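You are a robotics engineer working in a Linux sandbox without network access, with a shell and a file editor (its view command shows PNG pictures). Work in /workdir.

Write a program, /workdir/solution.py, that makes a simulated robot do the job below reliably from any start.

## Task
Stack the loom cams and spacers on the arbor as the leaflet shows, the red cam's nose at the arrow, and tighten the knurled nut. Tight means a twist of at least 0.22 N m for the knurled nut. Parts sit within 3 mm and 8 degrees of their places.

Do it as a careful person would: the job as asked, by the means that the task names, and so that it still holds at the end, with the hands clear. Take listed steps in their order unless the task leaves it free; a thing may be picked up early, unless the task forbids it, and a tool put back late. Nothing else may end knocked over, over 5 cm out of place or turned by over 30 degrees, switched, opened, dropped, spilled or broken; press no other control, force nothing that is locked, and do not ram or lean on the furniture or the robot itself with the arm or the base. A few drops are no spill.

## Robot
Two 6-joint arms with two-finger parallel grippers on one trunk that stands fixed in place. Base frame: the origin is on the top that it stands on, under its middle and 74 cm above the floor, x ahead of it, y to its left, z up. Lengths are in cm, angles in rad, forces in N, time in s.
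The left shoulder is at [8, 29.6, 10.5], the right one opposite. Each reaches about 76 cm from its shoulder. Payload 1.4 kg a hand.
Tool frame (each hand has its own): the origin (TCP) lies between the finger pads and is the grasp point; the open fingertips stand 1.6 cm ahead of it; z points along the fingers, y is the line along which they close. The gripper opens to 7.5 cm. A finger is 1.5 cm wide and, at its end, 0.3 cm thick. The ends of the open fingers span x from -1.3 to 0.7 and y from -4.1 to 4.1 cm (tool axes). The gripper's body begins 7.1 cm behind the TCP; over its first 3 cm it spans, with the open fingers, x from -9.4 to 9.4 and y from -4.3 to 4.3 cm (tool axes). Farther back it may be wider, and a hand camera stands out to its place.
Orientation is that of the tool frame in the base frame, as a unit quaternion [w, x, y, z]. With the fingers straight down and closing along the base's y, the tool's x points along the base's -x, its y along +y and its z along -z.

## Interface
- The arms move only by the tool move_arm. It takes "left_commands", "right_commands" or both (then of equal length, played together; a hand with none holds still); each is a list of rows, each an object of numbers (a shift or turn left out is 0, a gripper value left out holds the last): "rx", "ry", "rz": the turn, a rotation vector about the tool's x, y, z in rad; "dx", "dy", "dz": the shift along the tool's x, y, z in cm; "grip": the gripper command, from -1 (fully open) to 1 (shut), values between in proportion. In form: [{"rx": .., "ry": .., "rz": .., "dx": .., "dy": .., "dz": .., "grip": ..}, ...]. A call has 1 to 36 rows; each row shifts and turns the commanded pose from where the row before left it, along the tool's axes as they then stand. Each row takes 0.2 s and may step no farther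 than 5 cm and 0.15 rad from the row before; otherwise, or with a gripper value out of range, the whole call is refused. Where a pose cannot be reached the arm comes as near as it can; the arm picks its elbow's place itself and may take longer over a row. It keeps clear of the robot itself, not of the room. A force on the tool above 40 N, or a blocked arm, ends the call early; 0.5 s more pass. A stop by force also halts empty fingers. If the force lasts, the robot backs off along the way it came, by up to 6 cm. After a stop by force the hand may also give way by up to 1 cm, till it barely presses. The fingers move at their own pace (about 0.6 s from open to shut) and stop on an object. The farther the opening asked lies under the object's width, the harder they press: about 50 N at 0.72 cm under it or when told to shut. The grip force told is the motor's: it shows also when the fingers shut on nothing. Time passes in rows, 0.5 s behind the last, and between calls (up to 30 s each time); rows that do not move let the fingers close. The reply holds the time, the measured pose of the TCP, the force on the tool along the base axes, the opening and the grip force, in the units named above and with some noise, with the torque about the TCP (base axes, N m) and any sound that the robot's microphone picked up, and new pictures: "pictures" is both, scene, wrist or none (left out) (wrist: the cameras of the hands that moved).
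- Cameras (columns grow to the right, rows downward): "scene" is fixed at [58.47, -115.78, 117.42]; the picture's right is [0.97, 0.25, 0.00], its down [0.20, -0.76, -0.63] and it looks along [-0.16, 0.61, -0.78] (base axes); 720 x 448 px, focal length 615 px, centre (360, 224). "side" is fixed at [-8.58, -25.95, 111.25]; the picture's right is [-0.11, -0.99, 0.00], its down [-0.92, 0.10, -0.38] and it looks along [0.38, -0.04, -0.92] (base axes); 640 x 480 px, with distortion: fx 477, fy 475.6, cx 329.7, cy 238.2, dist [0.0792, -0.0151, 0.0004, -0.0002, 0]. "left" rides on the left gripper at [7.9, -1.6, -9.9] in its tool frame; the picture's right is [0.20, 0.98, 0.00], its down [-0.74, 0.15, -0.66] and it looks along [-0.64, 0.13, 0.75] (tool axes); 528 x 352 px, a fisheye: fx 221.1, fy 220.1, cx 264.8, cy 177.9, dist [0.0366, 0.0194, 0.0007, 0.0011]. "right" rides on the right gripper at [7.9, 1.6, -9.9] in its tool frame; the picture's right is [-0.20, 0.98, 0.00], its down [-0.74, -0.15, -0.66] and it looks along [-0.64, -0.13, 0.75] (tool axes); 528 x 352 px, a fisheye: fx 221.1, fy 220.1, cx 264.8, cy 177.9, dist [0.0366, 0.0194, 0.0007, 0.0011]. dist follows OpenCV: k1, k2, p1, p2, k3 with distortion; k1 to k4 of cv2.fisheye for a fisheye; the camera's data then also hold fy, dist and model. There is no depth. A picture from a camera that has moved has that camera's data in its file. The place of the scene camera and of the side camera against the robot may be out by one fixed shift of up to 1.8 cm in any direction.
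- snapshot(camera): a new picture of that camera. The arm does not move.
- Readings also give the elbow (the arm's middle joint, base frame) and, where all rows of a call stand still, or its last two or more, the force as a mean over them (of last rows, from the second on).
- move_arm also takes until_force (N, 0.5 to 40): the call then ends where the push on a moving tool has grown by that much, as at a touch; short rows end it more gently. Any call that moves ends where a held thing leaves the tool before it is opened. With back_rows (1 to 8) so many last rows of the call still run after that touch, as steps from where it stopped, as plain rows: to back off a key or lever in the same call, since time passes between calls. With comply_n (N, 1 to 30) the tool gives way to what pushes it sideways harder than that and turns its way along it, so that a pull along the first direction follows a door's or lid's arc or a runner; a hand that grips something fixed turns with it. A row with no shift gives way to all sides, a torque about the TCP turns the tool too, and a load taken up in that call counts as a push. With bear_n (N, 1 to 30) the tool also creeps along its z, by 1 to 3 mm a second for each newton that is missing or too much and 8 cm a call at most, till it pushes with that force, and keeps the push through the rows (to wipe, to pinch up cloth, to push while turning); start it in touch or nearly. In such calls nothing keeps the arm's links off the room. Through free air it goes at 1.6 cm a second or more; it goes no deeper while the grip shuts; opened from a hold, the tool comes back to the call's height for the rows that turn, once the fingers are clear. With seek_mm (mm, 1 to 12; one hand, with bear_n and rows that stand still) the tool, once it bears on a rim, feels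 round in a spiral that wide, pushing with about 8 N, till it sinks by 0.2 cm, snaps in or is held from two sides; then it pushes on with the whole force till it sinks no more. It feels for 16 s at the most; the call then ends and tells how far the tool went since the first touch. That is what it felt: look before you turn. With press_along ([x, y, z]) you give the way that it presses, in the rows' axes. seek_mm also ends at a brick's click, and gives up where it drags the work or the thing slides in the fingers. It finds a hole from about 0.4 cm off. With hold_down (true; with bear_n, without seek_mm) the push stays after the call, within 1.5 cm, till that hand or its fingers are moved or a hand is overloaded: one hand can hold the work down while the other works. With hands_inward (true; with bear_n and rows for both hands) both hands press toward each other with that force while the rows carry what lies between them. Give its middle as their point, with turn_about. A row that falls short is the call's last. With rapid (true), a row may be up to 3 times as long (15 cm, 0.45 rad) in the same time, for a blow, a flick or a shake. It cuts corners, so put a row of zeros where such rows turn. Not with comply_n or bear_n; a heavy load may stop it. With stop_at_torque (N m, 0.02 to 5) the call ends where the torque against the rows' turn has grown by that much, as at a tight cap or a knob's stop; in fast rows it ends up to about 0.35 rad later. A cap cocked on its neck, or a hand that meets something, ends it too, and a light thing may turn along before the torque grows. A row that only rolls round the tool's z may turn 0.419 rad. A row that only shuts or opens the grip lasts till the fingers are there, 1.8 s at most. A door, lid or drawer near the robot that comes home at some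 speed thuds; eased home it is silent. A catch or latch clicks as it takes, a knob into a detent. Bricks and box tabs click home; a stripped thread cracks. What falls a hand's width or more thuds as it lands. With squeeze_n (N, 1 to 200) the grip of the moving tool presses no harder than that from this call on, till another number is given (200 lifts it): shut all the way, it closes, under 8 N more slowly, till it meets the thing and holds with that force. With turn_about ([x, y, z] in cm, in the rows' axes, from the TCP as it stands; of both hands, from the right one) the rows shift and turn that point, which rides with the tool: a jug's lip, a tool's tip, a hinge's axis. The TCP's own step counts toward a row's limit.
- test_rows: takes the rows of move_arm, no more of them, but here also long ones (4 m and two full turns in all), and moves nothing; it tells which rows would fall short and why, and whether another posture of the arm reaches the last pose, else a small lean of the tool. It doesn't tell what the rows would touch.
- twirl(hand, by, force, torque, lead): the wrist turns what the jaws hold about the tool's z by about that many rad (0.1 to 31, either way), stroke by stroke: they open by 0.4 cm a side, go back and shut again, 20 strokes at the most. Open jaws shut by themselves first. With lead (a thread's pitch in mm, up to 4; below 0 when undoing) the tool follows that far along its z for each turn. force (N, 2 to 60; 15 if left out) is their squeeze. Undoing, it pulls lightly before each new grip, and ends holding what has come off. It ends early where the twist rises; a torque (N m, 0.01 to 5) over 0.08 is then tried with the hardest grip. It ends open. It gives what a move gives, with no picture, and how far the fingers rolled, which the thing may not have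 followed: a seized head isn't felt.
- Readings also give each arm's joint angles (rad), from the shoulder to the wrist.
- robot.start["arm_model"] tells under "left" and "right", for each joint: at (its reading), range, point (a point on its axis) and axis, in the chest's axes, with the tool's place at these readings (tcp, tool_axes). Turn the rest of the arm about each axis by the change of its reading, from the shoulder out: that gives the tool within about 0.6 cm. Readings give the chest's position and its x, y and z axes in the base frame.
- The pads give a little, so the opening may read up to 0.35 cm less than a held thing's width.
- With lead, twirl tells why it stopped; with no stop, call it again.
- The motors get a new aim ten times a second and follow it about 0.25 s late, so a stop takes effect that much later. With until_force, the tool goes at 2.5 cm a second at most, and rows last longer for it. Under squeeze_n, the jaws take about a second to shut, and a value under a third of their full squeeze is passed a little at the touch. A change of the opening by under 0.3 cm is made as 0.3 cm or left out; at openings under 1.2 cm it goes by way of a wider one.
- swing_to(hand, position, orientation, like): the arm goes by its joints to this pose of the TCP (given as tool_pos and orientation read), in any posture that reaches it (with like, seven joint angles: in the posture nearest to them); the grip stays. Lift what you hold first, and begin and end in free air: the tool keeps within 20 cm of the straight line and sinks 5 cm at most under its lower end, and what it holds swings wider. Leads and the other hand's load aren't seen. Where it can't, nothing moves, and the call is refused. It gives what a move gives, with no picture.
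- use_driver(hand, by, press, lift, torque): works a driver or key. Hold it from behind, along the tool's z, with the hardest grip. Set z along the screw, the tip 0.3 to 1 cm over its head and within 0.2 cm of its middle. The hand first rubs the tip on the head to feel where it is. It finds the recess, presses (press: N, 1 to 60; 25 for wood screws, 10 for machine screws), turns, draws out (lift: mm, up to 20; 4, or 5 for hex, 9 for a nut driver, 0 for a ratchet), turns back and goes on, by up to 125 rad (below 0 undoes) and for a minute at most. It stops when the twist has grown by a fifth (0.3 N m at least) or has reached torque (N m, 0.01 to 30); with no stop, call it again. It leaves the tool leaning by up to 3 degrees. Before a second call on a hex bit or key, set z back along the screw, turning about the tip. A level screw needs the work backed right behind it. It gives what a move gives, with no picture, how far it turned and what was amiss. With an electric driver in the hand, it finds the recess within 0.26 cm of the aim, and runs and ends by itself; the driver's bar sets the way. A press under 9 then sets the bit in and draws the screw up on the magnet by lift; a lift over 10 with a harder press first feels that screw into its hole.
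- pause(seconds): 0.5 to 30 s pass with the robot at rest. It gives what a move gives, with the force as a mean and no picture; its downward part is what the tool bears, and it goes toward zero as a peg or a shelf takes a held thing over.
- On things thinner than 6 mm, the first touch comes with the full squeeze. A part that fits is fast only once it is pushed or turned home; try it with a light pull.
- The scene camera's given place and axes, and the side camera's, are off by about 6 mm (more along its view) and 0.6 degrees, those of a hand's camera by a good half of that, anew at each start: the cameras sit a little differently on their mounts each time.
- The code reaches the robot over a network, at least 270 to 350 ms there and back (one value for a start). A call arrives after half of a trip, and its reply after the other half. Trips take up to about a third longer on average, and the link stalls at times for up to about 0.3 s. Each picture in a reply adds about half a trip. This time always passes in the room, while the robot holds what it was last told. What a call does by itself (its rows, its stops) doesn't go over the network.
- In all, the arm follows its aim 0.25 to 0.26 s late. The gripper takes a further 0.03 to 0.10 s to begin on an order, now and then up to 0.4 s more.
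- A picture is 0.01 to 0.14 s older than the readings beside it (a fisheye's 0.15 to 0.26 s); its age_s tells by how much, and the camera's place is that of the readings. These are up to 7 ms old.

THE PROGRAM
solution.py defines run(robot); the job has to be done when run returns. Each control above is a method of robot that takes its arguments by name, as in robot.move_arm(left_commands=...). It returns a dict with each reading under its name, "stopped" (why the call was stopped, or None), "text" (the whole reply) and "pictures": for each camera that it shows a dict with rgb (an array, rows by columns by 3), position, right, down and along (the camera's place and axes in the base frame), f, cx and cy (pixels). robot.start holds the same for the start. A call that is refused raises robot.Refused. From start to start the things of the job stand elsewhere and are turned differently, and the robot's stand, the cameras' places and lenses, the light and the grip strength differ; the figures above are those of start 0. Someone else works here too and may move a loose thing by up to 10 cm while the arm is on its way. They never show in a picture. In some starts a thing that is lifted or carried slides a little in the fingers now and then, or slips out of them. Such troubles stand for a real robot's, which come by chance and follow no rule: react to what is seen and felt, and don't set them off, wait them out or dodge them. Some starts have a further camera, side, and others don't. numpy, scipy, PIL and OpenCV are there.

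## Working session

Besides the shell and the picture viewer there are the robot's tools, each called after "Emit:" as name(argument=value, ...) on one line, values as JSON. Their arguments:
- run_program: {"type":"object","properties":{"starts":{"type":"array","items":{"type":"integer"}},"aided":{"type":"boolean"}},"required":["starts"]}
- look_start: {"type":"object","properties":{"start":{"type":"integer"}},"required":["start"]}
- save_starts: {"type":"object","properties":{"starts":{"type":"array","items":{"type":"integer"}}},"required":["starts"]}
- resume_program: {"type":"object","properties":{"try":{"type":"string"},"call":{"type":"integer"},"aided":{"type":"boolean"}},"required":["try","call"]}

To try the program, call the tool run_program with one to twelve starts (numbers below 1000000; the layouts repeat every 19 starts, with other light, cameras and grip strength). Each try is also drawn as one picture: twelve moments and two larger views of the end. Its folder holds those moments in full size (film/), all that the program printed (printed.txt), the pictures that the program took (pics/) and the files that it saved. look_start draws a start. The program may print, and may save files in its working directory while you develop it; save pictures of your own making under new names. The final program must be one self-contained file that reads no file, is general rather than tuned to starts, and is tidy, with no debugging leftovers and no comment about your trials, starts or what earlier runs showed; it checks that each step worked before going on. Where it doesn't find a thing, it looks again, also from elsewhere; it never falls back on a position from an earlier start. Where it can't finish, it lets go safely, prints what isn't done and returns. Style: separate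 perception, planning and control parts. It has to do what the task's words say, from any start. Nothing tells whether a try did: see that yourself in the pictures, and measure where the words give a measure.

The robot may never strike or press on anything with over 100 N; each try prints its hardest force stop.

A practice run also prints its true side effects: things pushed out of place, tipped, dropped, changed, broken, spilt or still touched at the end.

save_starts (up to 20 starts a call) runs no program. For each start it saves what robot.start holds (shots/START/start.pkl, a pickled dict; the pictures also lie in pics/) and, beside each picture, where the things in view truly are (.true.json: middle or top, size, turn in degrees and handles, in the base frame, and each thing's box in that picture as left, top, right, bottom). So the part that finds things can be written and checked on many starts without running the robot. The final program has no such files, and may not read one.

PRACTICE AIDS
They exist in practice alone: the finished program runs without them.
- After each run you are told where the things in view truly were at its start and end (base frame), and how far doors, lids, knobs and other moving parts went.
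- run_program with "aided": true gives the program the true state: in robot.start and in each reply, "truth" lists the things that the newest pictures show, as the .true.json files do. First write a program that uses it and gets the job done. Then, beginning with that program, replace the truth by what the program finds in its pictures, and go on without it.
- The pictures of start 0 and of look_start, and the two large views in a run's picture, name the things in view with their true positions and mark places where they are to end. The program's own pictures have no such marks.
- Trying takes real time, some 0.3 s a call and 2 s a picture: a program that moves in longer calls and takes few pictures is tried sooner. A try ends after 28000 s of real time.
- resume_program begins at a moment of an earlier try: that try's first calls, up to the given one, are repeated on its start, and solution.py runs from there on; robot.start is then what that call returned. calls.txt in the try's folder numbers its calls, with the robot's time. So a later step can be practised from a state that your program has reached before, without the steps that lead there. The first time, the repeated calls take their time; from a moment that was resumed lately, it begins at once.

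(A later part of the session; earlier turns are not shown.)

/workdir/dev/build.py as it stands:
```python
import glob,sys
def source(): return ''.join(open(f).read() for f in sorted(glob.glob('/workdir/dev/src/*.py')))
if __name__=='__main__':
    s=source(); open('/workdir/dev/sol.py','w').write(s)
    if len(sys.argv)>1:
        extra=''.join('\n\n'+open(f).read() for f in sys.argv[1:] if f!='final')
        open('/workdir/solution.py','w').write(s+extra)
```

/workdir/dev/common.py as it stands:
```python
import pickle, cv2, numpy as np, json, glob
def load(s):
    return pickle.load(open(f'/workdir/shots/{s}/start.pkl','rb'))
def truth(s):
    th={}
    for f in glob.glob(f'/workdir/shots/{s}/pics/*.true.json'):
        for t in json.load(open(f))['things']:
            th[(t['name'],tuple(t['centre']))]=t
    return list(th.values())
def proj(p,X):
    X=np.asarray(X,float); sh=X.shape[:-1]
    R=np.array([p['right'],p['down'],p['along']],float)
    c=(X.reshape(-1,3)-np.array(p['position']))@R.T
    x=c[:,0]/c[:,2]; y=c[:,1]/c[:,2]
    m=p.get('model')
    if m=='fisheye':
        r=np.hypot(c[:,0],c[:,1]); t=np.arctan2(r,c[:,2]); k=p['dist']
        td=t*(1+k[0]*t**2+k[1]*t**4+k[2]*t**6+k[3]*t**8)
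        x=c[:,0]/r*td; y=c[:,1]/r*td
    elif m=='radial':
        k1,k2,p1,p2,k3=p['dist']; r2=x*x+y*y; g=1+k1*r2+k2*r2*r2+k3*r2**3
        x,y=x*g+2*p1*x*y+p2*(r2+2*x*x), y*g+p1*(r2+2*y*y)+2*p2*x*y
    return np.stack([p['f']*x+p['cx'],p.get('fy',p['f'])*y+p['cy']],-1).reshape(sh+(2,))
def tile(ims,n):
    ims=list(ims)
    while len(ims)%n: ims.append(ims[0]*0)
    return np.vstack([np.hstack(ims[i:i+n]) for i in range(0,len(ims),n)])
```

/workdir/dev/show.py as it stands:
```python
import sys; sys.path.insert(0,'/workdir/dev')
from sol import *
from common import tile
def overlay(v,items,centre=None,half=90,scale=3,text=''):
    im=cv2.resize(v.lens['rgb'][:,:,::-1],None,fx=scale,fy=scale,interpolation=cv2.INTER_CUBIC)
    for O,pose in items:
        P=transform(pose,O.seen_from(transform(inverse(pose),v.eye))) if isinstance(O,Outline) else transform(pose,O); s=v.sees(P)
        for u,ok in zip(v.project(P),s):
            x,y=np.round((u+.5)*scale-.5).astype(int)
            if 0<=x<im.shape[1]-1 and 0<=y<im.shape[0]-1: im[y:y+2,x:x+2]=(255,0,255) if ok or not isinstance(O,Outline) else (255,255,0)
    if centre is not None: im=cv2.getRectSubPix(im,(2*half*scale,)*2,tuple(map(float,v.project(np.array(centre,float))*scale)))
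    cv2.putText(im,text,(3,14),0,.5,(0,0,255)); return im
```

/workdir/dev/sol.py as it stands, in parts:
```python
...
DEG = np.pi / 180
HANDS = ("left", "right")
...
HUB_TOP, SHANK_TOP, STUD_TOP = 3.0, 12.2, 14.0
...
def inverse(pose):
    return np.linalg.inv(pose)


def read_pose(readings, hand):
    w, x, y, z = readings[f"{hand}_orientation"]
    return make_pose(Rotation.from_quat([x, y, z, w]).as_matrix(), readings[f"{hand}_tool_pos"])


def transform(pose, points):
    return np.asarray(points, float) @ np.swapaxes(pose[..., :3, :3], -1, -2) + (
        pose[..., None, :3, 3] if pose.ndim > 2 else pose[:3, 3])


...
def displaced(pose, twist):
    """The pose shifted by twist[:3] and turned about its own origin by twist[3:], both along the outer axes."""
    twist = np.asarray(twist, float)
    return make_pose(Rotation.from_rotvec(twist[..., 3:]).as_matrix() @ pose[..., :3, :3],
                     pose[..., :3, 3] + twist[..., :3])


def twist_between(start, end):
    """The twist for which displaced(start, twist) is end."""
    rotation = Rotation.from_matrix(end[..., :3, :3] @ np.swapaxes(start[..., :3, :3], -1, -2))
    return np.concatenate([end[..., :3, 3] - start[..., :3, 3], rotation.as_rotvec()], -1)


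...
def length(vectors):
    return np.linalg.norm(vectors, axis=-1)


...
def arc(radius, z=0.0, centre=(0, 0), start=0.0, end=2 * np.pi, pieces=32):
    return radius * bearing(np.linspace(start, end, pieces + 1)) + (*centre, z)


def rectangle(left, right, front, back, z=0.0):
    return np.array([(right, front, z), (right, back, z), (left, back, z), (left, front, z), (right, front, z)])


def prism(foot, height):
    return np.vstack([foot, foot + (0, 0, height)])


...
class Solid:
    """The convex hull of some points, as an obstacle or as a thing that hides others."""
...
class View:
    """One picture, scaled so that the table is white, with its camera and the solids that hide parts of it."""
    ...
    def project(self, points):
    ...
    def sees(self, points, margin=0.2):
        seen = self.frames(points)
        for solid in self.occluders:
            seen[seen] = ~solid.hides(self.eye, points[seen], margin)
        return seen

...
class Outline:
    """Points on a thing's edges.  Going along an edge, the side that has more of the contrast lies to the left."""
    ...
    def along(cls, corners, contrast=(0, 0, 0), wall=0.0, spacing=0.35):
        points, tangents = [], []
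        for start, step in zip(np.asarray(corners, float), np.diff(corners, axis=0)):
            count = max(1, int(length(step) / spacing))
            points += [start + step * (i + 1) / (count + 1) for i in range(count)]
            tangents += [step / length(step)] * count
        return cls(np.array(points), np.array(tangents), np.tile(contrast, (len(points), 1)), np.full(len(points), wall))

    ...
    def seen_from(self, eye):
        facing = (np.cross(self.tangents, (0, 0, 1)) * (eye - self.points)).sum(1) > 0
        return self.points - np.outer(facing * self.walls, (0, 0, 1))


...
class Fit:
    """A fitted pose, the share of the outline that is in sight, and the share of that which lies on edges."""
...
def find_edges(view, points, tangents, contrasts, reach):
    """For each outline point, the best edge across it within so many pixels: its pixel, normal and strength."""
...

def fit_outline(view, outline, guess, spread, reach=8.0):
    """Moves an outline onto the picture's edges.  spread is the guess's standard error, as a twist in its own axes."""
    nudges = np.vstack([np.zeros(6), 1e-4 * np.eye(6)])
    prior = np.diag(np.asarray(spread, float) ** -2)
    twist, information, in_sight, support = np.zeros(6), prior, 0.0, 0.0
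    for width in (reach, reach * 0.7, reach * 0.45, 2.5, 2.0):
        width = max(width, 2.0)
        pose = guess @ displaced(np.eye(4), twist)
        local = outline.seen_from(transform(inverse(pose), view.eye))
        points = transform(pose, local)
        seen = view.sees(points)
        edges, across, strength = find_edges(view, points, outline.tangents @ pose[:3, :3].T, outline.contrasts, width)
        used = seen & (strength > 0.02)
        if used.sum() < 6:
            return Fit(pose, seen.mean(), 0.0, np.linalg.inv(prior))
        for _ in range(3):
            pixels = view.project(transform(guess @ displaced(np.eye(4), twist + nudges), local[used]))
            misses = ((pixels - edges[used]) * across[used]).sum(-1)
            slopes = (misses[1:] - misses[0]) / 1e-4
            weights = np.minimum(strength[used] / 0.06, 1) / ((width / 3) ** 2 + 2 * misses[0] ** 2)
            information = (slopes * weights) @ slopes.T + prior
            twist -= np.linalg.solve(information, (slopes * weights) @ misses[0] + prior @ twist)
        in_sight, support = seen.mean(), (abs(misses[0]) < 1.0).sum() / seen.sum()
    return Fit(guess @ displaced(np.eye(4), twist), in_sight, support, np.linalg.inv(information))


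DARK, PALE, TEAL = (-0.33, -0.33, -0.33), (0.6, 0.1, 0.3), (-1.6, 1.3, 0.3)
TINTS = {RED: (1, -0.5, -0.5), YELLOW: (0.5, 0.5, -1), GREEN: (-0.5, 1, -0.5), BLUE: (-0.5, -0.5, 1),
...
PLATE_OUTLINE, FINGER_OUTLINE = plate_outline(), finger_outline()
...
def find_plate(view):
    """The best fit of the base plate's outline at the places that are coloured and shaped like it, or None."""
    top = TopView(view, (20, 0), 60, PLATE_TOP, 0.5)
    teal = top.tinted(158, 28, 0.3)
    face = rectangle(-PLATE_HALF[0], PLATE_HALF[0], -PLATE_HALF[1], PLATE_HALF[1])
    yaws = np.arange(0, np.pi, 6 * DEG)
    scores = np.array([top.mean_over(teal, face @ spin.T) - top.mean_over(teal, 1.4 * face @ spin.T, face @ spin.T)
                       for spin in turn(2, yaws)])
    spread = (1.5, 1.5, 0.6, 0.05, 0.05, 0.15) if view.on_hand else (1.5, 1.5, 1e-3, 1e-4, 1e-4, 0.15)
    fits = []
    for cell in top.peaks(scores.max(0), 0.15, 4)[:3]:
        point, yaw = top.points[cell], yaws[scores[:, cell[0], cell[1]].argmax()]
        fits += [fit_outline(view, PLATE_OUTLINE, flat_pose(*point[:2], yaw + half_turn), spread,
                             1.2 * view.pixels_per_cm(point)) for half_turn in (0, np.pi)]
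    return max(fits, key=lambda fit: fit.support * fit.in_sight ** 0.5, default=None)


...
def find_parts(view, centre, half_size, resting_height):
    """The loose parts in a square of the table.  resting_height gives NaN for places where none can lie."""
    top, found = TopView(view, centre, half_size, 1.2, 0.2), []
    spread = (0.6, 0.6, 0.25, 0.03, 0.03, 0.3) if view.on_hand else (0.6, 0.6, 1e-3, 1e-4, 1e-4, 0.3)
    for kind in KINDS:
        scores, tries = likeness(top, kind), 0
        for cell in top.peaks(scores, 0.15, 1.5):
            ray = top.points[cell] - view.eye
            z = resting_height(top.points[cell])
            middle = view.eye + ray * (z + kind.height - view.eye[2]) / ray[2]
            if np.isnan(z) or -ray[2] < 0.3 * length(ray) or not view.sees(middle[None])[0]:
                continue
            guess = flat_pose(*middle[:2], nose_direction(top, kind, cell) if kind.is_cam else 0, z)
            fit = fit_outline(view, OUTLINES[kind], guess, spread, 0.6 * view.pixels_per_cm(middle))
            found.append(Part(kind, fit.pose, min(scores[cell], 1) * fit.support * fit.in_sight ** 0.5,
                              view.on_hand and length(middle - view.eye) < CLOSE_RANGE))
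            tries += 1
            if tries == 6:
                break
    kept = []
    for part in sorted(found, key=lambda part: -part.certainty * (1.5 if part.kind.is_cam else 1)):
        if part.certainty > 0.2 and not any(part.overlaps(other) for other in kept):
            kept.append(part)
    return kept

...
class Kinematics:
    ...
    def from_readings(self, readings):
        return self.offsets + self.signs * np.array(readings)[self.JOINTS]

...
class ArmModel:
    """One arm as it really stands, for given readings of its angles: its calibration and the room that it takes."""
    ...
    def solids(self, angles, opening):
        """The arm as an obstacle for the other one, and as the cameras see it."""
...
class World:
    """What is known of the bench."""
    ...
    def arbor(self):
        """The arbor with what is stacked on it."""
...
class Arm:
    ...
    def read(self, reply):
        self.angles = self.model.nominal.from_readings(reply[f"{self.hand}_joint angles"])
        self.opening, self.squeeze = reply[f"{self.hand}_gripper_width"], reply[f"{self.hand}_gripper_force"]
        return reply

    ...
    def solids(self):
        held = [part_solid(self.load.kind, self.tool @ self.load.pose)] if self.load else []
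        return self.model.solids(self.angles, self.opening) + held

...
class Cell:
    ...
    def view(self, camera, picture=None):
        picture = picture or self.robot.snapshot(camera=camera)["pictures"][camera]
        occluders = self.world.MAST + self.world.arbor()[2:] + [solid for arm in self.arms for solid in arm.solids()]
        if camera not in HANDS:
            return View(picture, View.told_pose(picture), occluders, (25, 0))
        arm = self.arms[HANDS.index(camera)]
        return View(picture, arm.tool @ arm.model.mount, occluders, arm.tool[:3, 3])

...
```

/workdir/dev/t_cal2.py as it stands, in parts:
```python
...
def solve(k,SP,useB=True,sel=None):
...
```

View /workdir/v/a.png

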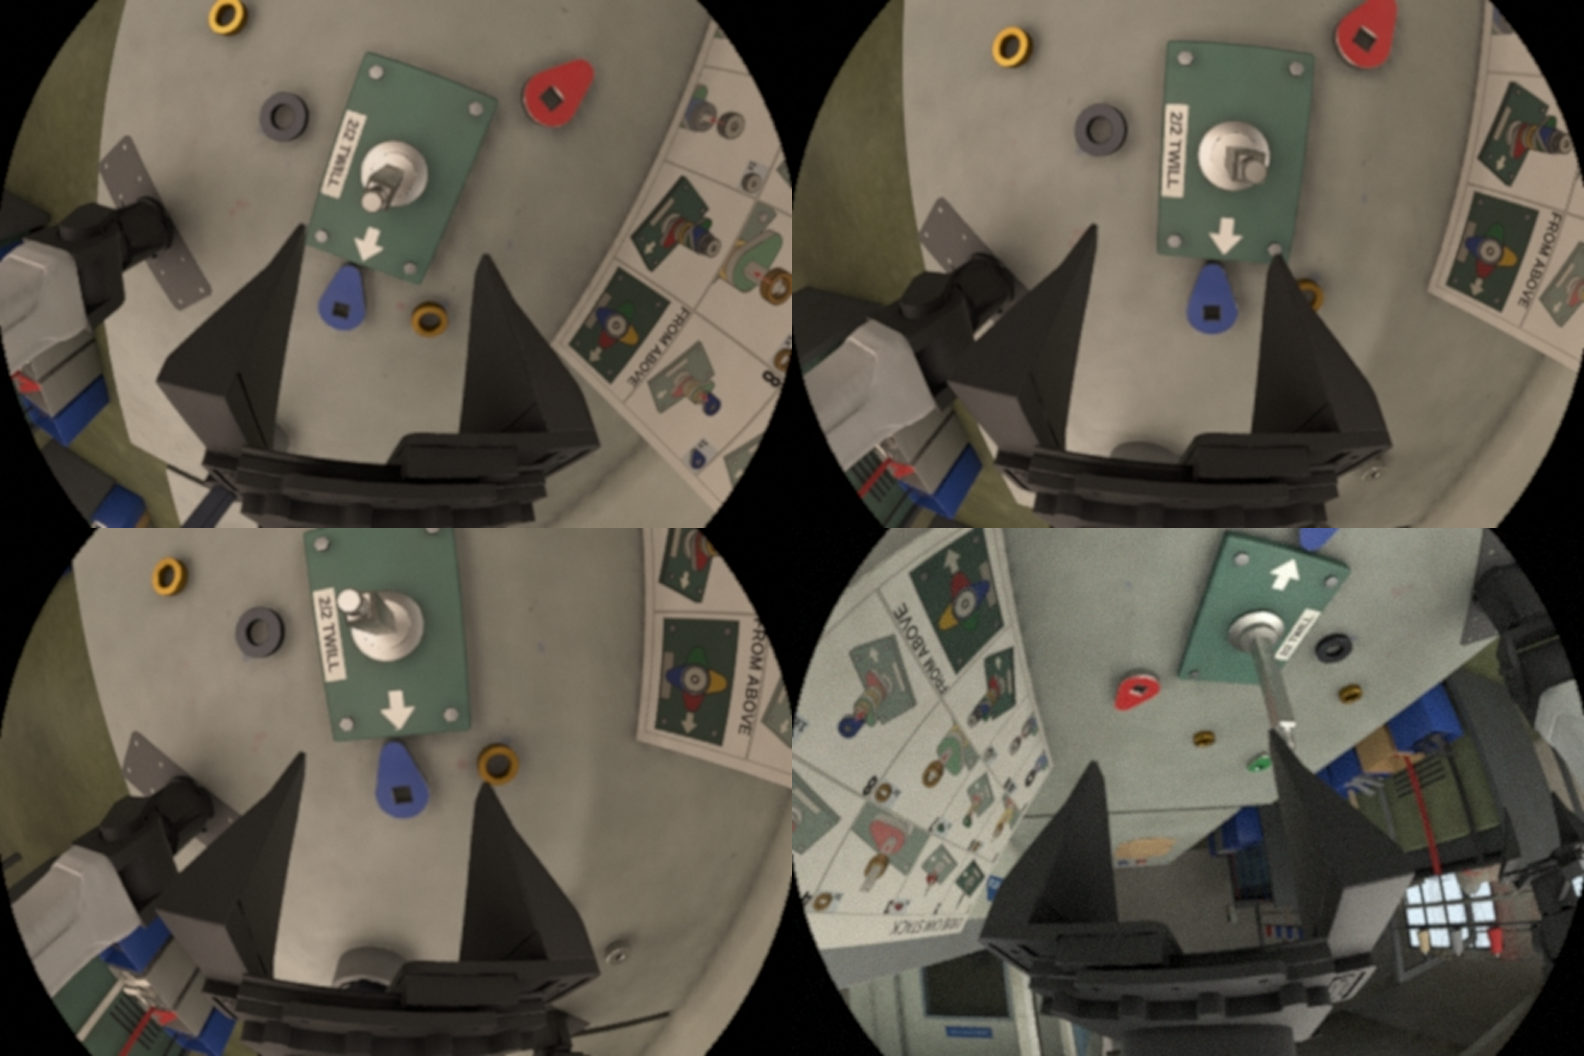

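```bash
cd /workdir && python - <<'EOF'
import re
p='dev/src/b_see.py'; s=open(p).read()
old=s[s.index('def fit_outline('):s.index('DARK, PALE, TEAL')]
new='''def errors(*spreads):
    """The covariance of independent errors."""
    return np.diag(np.square(spreads))


def fit_outline(view, outline, guess, doubt, reach=8.0, start=None):
    """Moves an outline onto the picture's edges.  doubt is the guess's covariance, as a twist in its own axes."""
    nudges, prior = np.vstack([np.zeros(6), 1e-4 * np.eye(6)]), np.linalg.inv(doubt)
    twist = np.zeros(6) if start is None else twist_between(np.eye(4), inverse(guess) @ start)
    for width in [*np.geomspace(max(reach, 2.5), 2, 3 + int(reach / 4)), 2]:
        pose = guess @ displaced(np.eye(4), twist)
        local = outline.seen_from(transform(inverse(pose), view.eye))
        points = transform(pose, local)
        seen = view.sees(points)
        edges, across, strength = find_edges(view, points, outline.tangents @ pose[:3, :3].T, outline.contrasts, width)
        used = seen & (strength > 0.02)
        if used.sum() < 6:
            return Fit(guess, seen.mean(), 0.0, doubt)
        for _ in range(3):
            pixels = view.project(transform(guess @ displaced(np.eye(4), twist + nudges), local[used]))
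            misses = ((pixels - edges[used]) * across[used]).sum(-1)
            slopes = (misses[1:] - misses[0]) / 1e-4
            weights = np.minimum(strength[used] / 0.06, 1) / ((width / 3) ** 2 + 2 * misses[0] ** 2)
            information = (slopes * weights) @ slopes.T + prior
            twist -= np.linalg.solve(information, (slopes * weights) @ misses[0] + prior @ twist)
    support = (abs(misses[0]) < 1.0).sum() / seen.sum()
    return Fit(guess @ displaced(np.eye(4), twist), seen.mean(), support, np.linalg.inv(information))


'''
s=s.replace(old,new)
s=s.replace("spread = (1.5, 1.5, 0.6, 0.05, 0.05, 0.15) if view.on_hand else (1.5, 1.5, 1e-3, 1e-4, 1e-4, 0.15)","doubt = errors(1.5, 1.5, 1.0, 0.06, 0.06, 0.15) if view.on_hand else errors(1.5, 1.5, 1e-3, 1e-4, 1e-4, 0.15)")
s=s.replace("yaw + half_turn), spread,","yaw + half_turn), doubt,")
s=s.replace("spread = (0.6, 0.6, 0.25, 0.03, 0.03, 0.3) if view.on_hand else (0.6, 0.6, 1e-3, 1e-4, 1e-4, 0.3)","doubt = errors(0.6, 0.6, 0.25, 0.02, 0.02, 0.3) if view.on_hand else errors(0.6, 0.6, 1e-3, 1e-4, 1e-4, 0.3)")
s=s.replace("guess, spread, 0.6 *","guess, doubt, 0.6 *")
open(p,'w').write(s)
EOF
python dev/build.py && cat > dev/t_arb.py <<'EOF'
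import sys,pickle,glob; sys.path.insert(0,'/workdir/dev')
from sol import *
from show import overlay,tile
np.set_printoptions(precision=2,suppress=True,linewidth=200)
def views():
  for f in sorted(glob.glob('/workdir/runs/00[78]_*/log.pkl')):
    log,N=pickle.load(open(f,'rb')); st=log[0][2]; M={h:ArmModel(st,h) for h in HANDS}; W=World(*N[-1][2:]); Q={}
    for n in N:
        if n[1]=='mount': M[n[2]].mount=n[3]
        if n[1]!='view': continue
        i,_,h,_,slack,t,e0=n; r=log[i-1][2]
        for k in HANDS: Q[k]=M[k].nominal.from_readings(r[k+'_joint angles'])
        tool=read_pose(r,h); v=View(log[i][2]['pictures'][h],tool@M[h].mount,W.MAST+[x for k in HANDS for x in M[k].solids(Q[k],7.5)],tool[:3,3])
        yield f.split('/')[3],i,v,W
if __name__=='__main__':
  out=[]
  for k,i,v,W in views():
    if length(v.eye-W.plate[:3,3])>36: continue
    base=list(v.occluders); v.occluders=base+W.arbor()[2:]
    f=find_plate(v)
    if not f or f.support<.45: continue
    v.occluders=base+World(f.pose).arbor()[2:]
    g=fit_outline(v,PLATE_OUTLINE,f.pose,errors(2,2,2,.1,.1,.1),6)
    v.occluders=base; v.image=v.image.astype(np.float16)
    out.append((k,i,v,g)); 
  print(len(out),np.sort([o[3].support for o in out]))
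  pickle.dump(out,open('/tmp/arb.pkl','wb'))
EOF
export OMP_NUM_THREADS=1 OPENBLAS_NUM_THREADS=1; time python dev/t_arb.py
```

```text
131 [0.45 0.51 0.56 0.57 0.61 0.63 0.64 0.64 0.67 0.67 0.69 0.71 0.76 0.76 0.76 0.77 0.78 0.78 0.79 0.79 0.79 0.8  0.8  0.8  0.8  0.81 0.81 0.81 0.81 0.82 0.82 0.82 0.82 0.82 0.83 0.83 0.83 0.83 0.83
 0.83 0.83 0.83 0.84 0.84 0.84 0.84 0.84 0.84 0.84 0.84 0.85 0.85 0.85 0.85 0.85 0.85 0.86 0.86 0.86 0.86 0.86 0.86 0.86 0.87 0.87 0.87 0.87 0.87 0.88 0.88 0.88 0.88 0.88 0.88 0.88 0.88 0.88 0.88
 0.88 0.88 0.88 0.88 0.89 0.89 0.89 0.89 0.89 0.89 0.89 0.89 0.89 0.89 0.89 0.89 0.89 0.9  0.9  0.9  0.9  0.9  0.9  0.9  0.9  0.9  0.9  0.91 0.91 0.91 0.91 0.91 0.91 0.91 0.91 0.91 0.92 0.92 0.92
 0.92 0.92 0.93 0.93 0.93 0.94 0.94 0.94 0.94 0.94 0.95 0.96 0.96 0.96]
real	0m49.805s
user	0m49.056s
sys	0m0.640s
```

```bash
cd /workdir && cat > dev/t_arb2.py <<'EOF'
import sys,pickle,glob; sys.path.insert(0,'/workdir/dev')
from sol import *
from show import overlay,tile
np.set_printoptions(precision=2,suppress=True,linewidth=200)
D=pickle.load(open('/tmp/arb.pkl','rb')); ims=[]
stud=Outline.along(arc(0.5,STUD_TOP,pieces=16))
sh=Outline.along(rectangle(-.7,.7,-.7,.7,11.95))
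for x,y in itertools.product((-.7,.7),repeat=2): sh+=Outline.along([(x,y,3.2),(x,y,11.9)],spacing=.6)
R=[]
for k,i,v,g in D:
    v.image=v.image.astype(np.float32)
    if g.support<.75 or not v.sees(transform(g.pose,[(0,0,14)]))[0]: continue
    f=fit_outline(v,stud,g.pose,errors(.3,.3,1e-3,1e-5,1e-5,1e-5),4); e=transform(inverse(g.pose),v.eye); d=(inverse(g.pose)@f.pose)[:2,3]; u=e[:2]/length(e[:2])
    sig=np.sqrt(np.diag(g.covariance))[3:5].max()/DEG
    R.append((length(e[:2]),e[2],d@u,d@(-u[1],u[0]),f.support,sig,*d))
    if len(R)%3==0 and len(ims)<30: ims.append(overlay(v,[(stud,g.pose),(sh,g.pose)],transform(g.pose,(0,0,11.5)),36,4,f'{k[4:]} {i} {length(d):.2f} s{sig:.2f}'))
R=np.array(R); print(len(R)); ok=R[:,4]>.7; print(ok.sum(),'mean',R[ok].mean(0),'std',R[ok].std(0))
for lo,hi in((0,4),(4,7),(7,11),(11,30)):
    m=ok&(R[:,0]>lo)&(R[:,0]<=hi); print(lo,hi,m.sum(),R[m].mean(0),R[m].std(0))
cv2.imwrite('v/a.png',tile(ims,6))
EOF
python dev/t_arb2.py
```

```text
97
16 mean [13.16 24.67  0.06  0.02  0.84  0.4   0.05  0.  ] std [6.67 2.89 0.18 0.07 0.07 0.15 0.16 0.11]
0 4 2 [ 1.18 27.54 -0.08 -0.03  0.81  0.59  0.07  0.04] [0.27 1.32 0.13 0.01 0.   0.06 0.07 0.11]
4 7 2 [ 5.26 28.16  0.06 -0.01  0.78  0.59  0.08 -0.07] [1.09 0.21 0.15 0.06 0.03 0.02 0.13 0.02]
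7 11 2 [ 9.56 27.05  0.23 -0.01  0.94  0.56  0.14  0.04] [1.18 0.91 0.13 0.02 0.   0.1  0.23 0.02]
11 30 10 [17.85 22.93  0.06  0.04  0.83  0.3   0.02  0.  ] [2.18 2.14 0.17 0.07 0.07 0.05 0.16 0.12]
```

View /workdir/v/a.png

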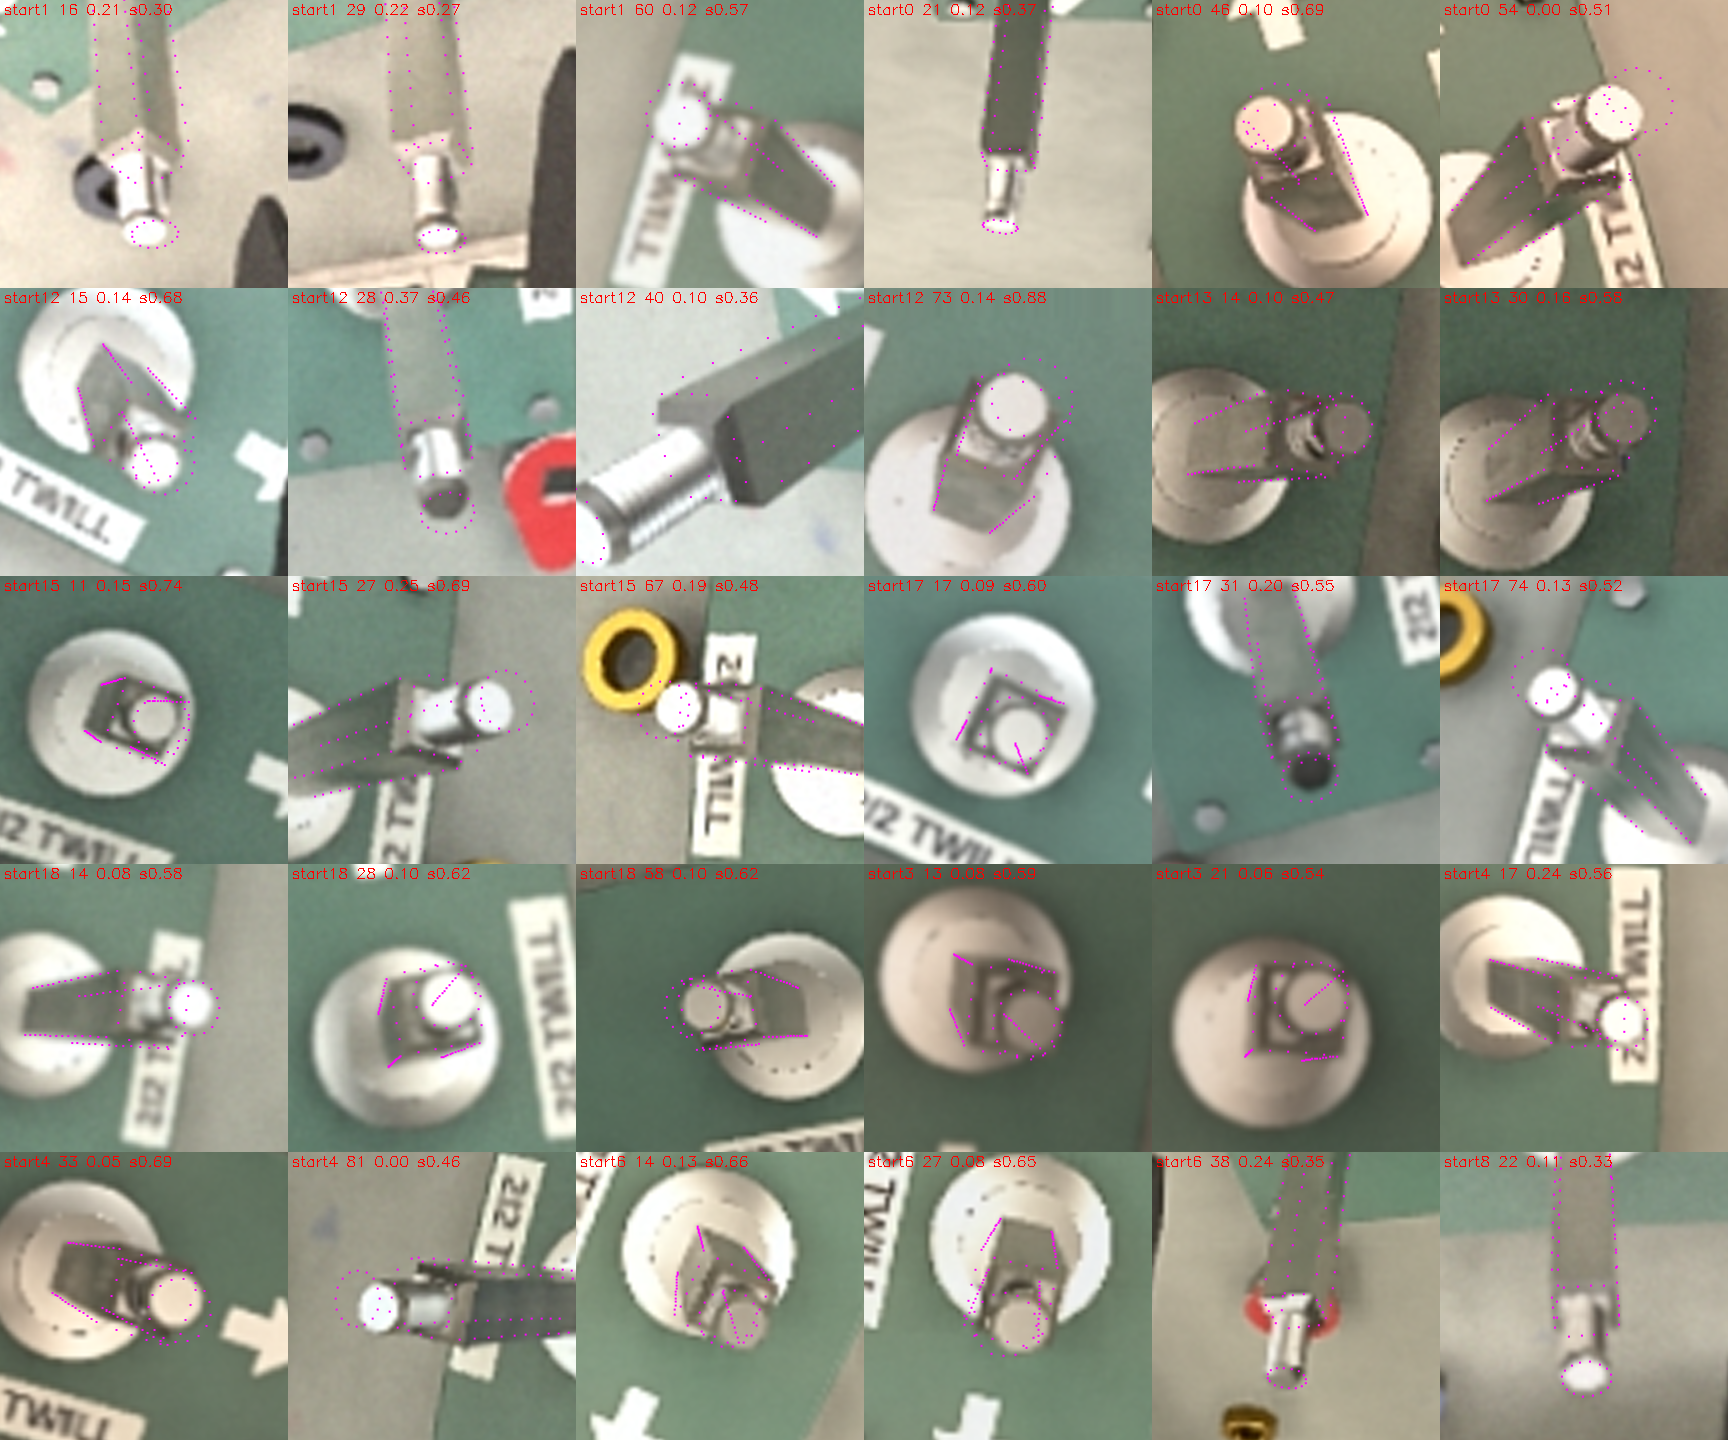

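```bash
cd /workdir && cat > dev/t_ba.py <<'EOF'
import sys,pickle,glob; sys.path.insert(0,'/workdir/dev')
from sol import *
from show import overlay,tile
np.set_printoptions(precision=3,suppress=True,linewidth=200)
D=[d for d in pickle.load(open('/tmp/arb.pkl','rb')) if d[3].support>.74 and d[3].in_sight>.5]
P=dict(x=8.33,y=5.36,z=1.43,foot=0.0,lx=3.52,ly0=5.3,ly1=3.58,a0=4.87,a1=6.18,a2=7.92,aw=.5,ah=1.41,fr=2.76,fz=1.6,br=.6,bz=1.5,by=4.0,sw=.7,sz=11.9,tr=.4,tz=13.85,zz=1.43)
def seg(c,n,contrast=(0,0,0),wall=0.):
    c=np.asarray(c,float); n=np.broadcast_to(n,len(c)-1); pts=[];tg=[]
    for a,d,m in zip(c,np.diff(c,axis=0),n):
        for i in range(m): pts.append(a+d*(i+1)/(m+1)); tg.append(d/length(d))
    return Outline(np.array(pts),np.array(tg),np.tile(contrast,(len(pts),1)),np.full(len(pts),wall))
def model(p):
    g=type('G',(),p); ar=[(g.a0,-g.aw),(g.a1,-g.aw),(g.a1,-g.ah),(g.a2,0),(g.a1,g.ah),(g.a1,g.aw),(g.a0,g.aw),(g.a0,-g.aw)]
    L=[('plate',seg(rectangle(-g.x,g.x,-g.y,g.y,g.z),[21,33,21,33],TEAL,g.z-g.foot)),('label',seg(rectangle(-g.lx,g.lx,-g.ly0,-g.ly1,g.zz)[:4],[4,20,4],PALE)),('arrow',seg([(*c,g.zz) for c in ar],[3,2,6,6,2,3,2],PALE)),('flange',seg(arc(g.fr,g.fz)[::-1],1,TEAL))]
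    for b in itertools.product((-7,7),(-g.by,g.by)): L.append(('bolt',seg(arc(g.br,g.bz,b,pieces=10)[::-1],1,TEAL)))
    for x,y in itertools.product((-g.sw,g.sw),repeat=2): L.append(('shank',seg([(x,y,3.4),(x,y,11.7)],12)))
    L.append(('top',seg(rectangle(-g.sw,g.sw,-g.sw,g.sw,g.sz),3))); L.append(('stud',seg(arc(g.tr,g.tz,pieces=14),1)))
    O=L[0][1]
    for _,o in L[1:]: O=O+o
    return O,np.concatenate([[n]*len(o.points) for n,o in L])
core=np.vstack([prism(rectangle(-.45,.45,-.45,.45,3),8.6)]); core2=prism(arc(.25,12,pieces=8),1.45)
poses={j:d[3].pose for j,d in enumerate(D)}
for d in D: d[2].image=d[2].image.astype(np.float32); d[2].base=list(d[2].occluders)
K=list(P); P0=np.array([P[k] for k in K])
for it in range(6):
    O,names=model(P); Os=[model({**P,k:P[k]+1e-3})[0] for k in K]; A=np.eye(len(K))/.3**2; b=A@(np.array([P[k] for k in K])-P0); st={n:[] for n in names}; sup={n:[] for n in names}
    for j,(k,i,v,g) in enumerate(D):
        v.occluders=v.base+[Solid(transform(poses[j],c)) for c in (core,core2)]
        f=fit_outline(v,O,poses[j],errors(1,1,1,.05,.05,.05),5 if it<2 else 2.5); T=poses[j]=f.pose; e=transform(inverse(T),v.eye); loc=O.seen_from(e); X=transform(T,loc)
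        E,ac,s=find_edges(v,X,O.tangents@T[:3,:3].T,O.contrasts,2); seen=v.sees(X); u=seen&(s>.02)
        r=lambda X:((v.project(X)-E)*ac).sum(-1)
        m=r(X); Jp=(r(transform(T@displaced(np.eye(4),1e-4*np.eye(6)),loc))-m)/1e-4; Jg=(np.array([r(transform(T,o.seen_from(e))) for o in Os])-m)/1e-3; Jg[abs(Jg)>200]=0
        w=u*np.minimum(s/.06,1)/(.44+2*m**2); Hpp=(Jp*w)@Jp.T; Hgp=(Jg*w)@Jp.T; G=Hgp@np.linalg.inv(Hpp); A+=(Jg*w)@Jg.T-G@Hgp.T; b+=(Jg*w)@m-G@((Jp*w)@m)
        for n in st: st[n]+=list(m[u&(names==n)]); sup[n]+=list((u&(abs(m)<1))[seen&(names==n)])
    dx=-np.linalg.solve(A,b)*1.4; P={k:P[k]+x for k,x in zip(K,dx)}
    print({k:round(float(x),3) for k,x in P.items()})
print(np.sqrt(np.diag(np.linalg.inv(A))))
for n in st: print(n,len(st[n]),'mean %.2f mad %.2f sup %.2f'%(np.median(st[n]),np.median(np.abs(st[n]))*1.48,np.mean(sup[n])))
pickle.dump((P,poses),open('/tmp/ba.pkl','wb'))
ims=[overlay(v,[(O,poses[j])],transform(poses[j],(0,0,11.5)),36,4,f'{k[4:]} {i}') for j,(k,i,v,g) in enumerate(D) if j%4==0][:24]
cv2.imwrite('v/a.png',tile(ims,6))
EOF
export OMP_NUM_THREADS=1 OPENBLAS_NUM_THREADS=1; time python dev/t_ba.py
```

```text
{'x': 8.388, 'y': 5.403, 'z': 1.303, 'foot': 0.142, 'lx': 3.513, 'ly0': 5.3, 'ly1': 3.588, 'a0': 4.864, 'a1': 6.178, 'a2': 7.923, 'aw': 0.506, 'ah': 1.408, 'fr': 2.74, 'fz': 1.612, 'br': 0.602, 'bz': 1.431, 'by': 3.998, 'sw': 0.702, 'sz': 11.893, 'tr': 0.404, 'tz': 13.929, 'zz': 1.401}
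{'x': 8.407, 'y': 5.416, 'z': 1.262, 'foot': 0.201, 'lx': 3.517, 'ly0': 5.3, 'ly1': 3.591, 'a0': 4.871, 'a1': 6.185, 'a2': 7.929, 'aw': 0.506, 'ah': 1.411, 'fr': 2.729, 'fz': 1.608, 'br': 0.599, 'bz': 1.409, 'by': 3.998, 'sw': 0.702, 'sz': 11.875, 'tr': 0.404, 'tz': 13.969, 'zz': 1.386}
{'x': 8.413, 'y': 5.419, 'z': 1.249, 'foot': 0.232, 'lx': 3.518, 'ly0': 5.3, 'ly1': 3.593, 'a0': 4.872, 'a1': 6.187, 'a2': 7.932, 'aw': 0.506, 'ah': 1.411, 'fr': 2.722, 'fz': 1.602, 'br': 0.597, 'bz': 1.4, 'by': 3.997, 'sw': 0.702, 'sz': 11.871, 'tr': 0.404, 'tz': 13.975, 'zz': 1.381}
{'x': 8.414, 'y': 5.421, 'z': 1.243, 'foot': 0.255, 'lx': 3.518, 'ly0': 5.3, 'ly1': 3.593, 'a0': 4.873, 'a1': 6.187, 'a2': 7.932, 'aw': 0.506, 'ah': 1.411, 'fr': 2.717, 'fz': 1.594, 'br': 0.595, 'bz': 1.395, 'by': 3.996, 'sw': 0.702, 'sz': 11.87, 'tr': 0.404, 'tz': 13.974, 'zz': 1.378}
{'x': 8.415, 'y': 5.421, 'z': 1.24, 'foot': 0.274, 'lx': 3.518, 'ly0': 5.3, 'ly1': 3.593, 'a0': 4.873, 'a1': 6.188, 'a2': 7.933, 'aw': 0.506, 'ah': 1.411, 'fr': 2.714, 'fz': 1.587, 'br': 0.595, 'bz': 1.392, 'by': 3.996, 'sw': 0.702, 'sz': 11.868, 'tr': 0.404, 'tz': 13.973, 'zz': 1.376}
{'x': 8.415, 'y': 5.422, 'z': 1.237, 'foot': 0.292, 'lx': 3.518, 'ly0': 5.3, 'ly1': 3.593, 'a0': 4.873, 'a1': 6.188, 'a2': 7.933, 'aw': 0.506, 'ah': 1.411, 'fr': 2.712, 'fz': 1.581, 'br': 0.594, 'bz': 1.388, 'by': 3.996, 'sw': 0.702, 'sz': 11.867, 'tr': 0.404, 'tz': 13.972, 'zz': 1.374}
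[0.004 0.003 0.114 0.115 0.003 0.3   0.003 0.006 0.005 0.01  0.003 0.008 0.003 0.114 0.002 0.114 0.003 0.001 0.114 0.002 0.114 0.114]
plate 10924 mean -0.01 mad 0.29 sup 0.90
label 3071 mean 0.00 mad 0.16 sup 0.99
arrow 2557 mean 0.00 mad 0.17 sup 1.00
flange 3180 mean 0.14 mad 1.27 sup 0.56
bolt 4072 mean 0.01 mad 0.58 sup 0.84
shank 3847 mean -0.01 mad 0.29 sup 0.87
top 984 mean -0.00 mad 0.55 sup 0.65
stud 1373 mean -0.00 mad 0.19 sup 0.92
real	0m17.750s
user	0m17.138s
sys	0m0.334s
```

View /workdir/v/a.png

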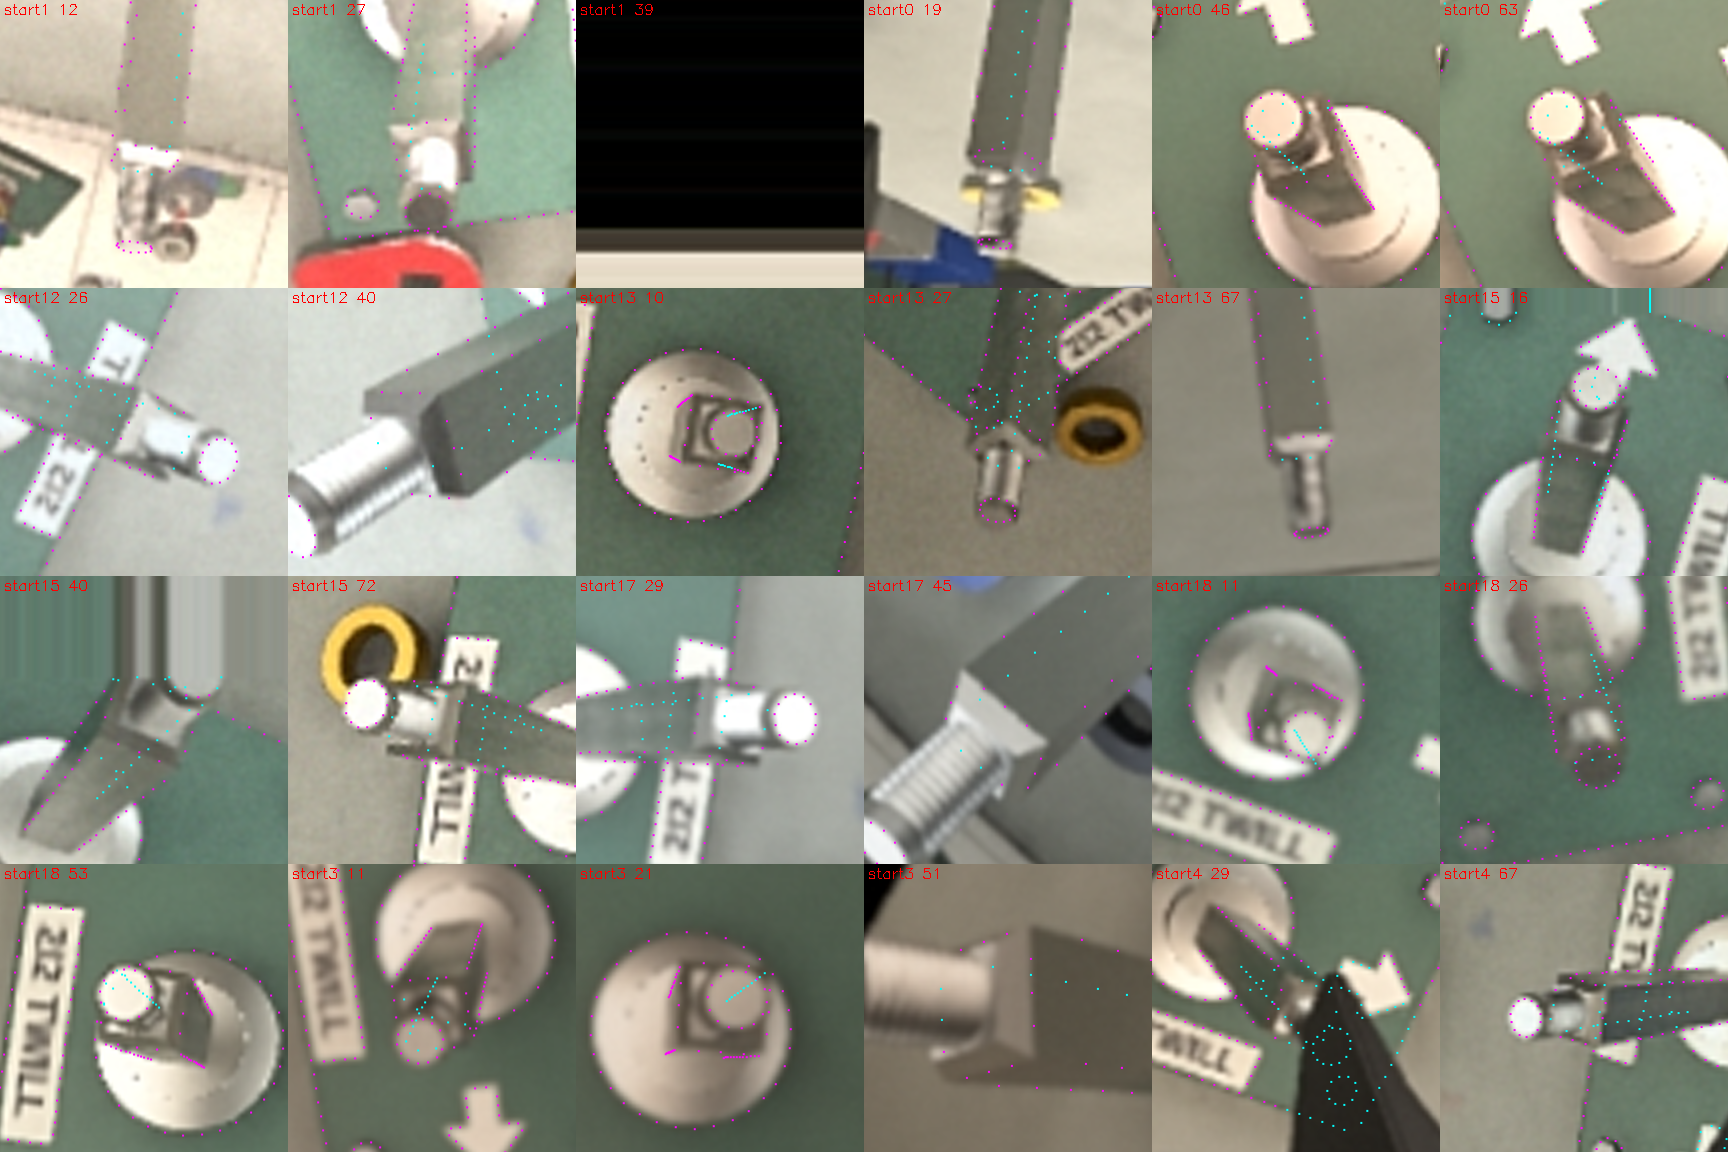

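```bash
cd /workdir && python - <<'EOF'
s=open('dev/t_ba.py').read()
s=s.replace("P=dict(x=8.33,y=5.36,z=1.43,foot=0.0,","P=dict(x=8.41,y=5.42,z=1.27,foot=0.3,ff=1.4,bf=1.4,").replace("fr=2.76,fz=1.6,br=.6,bz=1.5","fr=2.6,fz=1.9,br=.55,bz=1.7").replace("tz=13.85,zz=1.43","tz=14.0")
s=s.replace("g.zz","1.4").replace("seg(arc(g.fr,g.fz)[::-1],1,TEAL)","seg(arc(g.fr,g.fz),1,np.negative(TEAL),g.fz-g.ff)").replace("seg(arc(g.br,g.bz,b,pieces=10)[::-1],1,TEAL)","seg(arc(g.br,g.bz,b,pieces=10),1,np.negative(TEAL),g.bz-g.bf)")
open('dev/t_ba.py','w').write(s)
EOF
export OMP_NUM_THREADS=1 OPENBLAS_NUM_THREADS=1; time python dev/t_ba.py | tail -11
```

```text
{'x': 8.424, 'y': 5.429, 'z': 1.267, 'foot': 0.408, 'ff': 1.353, 'bf': 1.336, 'lx': 3.523, 'ly0': 5.3, 'ly1': 3.596, 'a0': 4.881, 'a1': 6.198, 'a2': 7.945, 'aw': 0.507, 'ah': 1.414, 'fr': 2.61, 'fz': 1.929, 'br': 0.557, 'bz': 1.557, 'by': 3.996, 'sw': 0.702, 'sz': 11.907, 'tr': 0.404, 'tz': 14.014}
{'x': 8.425, 'y': 5.43, 'z': 1.265, 'foot': 0.474, 'ff': 1.354, 'bf': 1.336, 'lx': 3.522, 'ly0': 5.3, 'ly1': 3.596, 'a0': 4.881, 'a1': 6.197, 'a2': 7.945, 'aw': 0.507, 'ah': 1.414, 'fr': 2.611, 'fz': 1.928, 'br': 0.558, 'bz': 1.555, 'by': 3.996, 'sw': 0.702, 'sz': 11.907, 'tr': 0.404, 'tz': 14.014}
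[0.004 0.003 0.008 0.021 0.014 0.01  0.003 0.3   0.003 0.006 0.005 0.01  0.003 0.008 0.004 0.014 0.003 0.012 0.003 0.001 0.011 0.002 0.011]
plate 10932 mean -0.01 mad 0.30 sup 0.89
label 3073 mean -0.00 mad 0.15 sup 0.99
arrow 2557 mean 0.00 mad 0.17 sup 1.00
flange 3183 mean -0.17 mad 1.17 sup 0.57
bolt 4073 mean 0.00 mad 0.54 sup 0.86
shank 3855 mean -0.01 mad 0.28 sup 0.87
top 985 mean 0.00 mad 0.54 sup 0.64
stud 1353 mean -0.01 mad 0.20 sup 0.91
real	0m18.858s
user	0m17.152s
sys	0m0.420s
```

```bash
cd /workdir && sed -i 's/np.negative(TEAL)/PALE/g' dev/t_ba.py && export OMP_NUM_THREADS=1 OPENBLAS_NUM_THREADS=1; time python dev/t_ba.py | tail -11
```

```text
{'x': 8.413, 'y': 5.427, 'z': 1.241, 'foot': 1.134, 'ff': 1.897, 'bf': 1.722, 'lx': 3.515, 'ly0': 5.301, 'ly1': 3.591, 'a0': 4.867, 'a1': 6.18, 'a2': 7.921, 'aw': 0.506, 'ah': 1.41, 'fr': 2.565, 'fz': 1.926, 'br': 0.5, 'bz': 1.733, 'by': 4.008, 'sw': 0.7, 'sz': 11.881, 'tr': 0.403, 'tz': 13.984}
{'x': 8.415, 'y': 5.428, 'z': 1.238, 'foot': 1.164, 'ff': 1.896, 'bf': 1.721, 'lx': 3.515, 'ly0': 5.301, 'ly1': 3.591, 'a0': 4.866, 'a1': 6.179, 'a2': 7.921, 'aw': 0.506, 'ah': 1.409, 'fr': 2.565, 'fz': 1.925, 'br': 0.5, 'bz': 1.733, 'by': 4.008, 'sw': 0.7, 'sz': 11.885, 'tr': 0.403, 'tz': 13.989}
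[0.004 0.003 0.007 0.013 0.01  0.009 0.003 0.3   0.002 0.006 0.005 0.009 0.003 0.008 0.002 0.011 0.002 0.009 0.002 0.001 0.011 0.002 0.01 ]
plate 10989 mean -0.01 mad 0.27 sup 0.92
label 3072 mean 0.01 mad 0.16 sup 1.00
arrow 2557 mean 0.00 mad 0.16 sup 1.00
flange 3213 mean -0.00 mad 0.21 sup 0.97
bolt 4082 mean 0.01 mad 0.21 sup 0.98
shank 3849 mean -0.00 mad 0.27 sup 0.87
top 976 mean -0.01 mad 0.52 sup 0.66
stud 1364 mean -0.01 mad 0.20 sup 0.93
real	0m18.976s
user	0m17.145s
sys	0m0.382s
```

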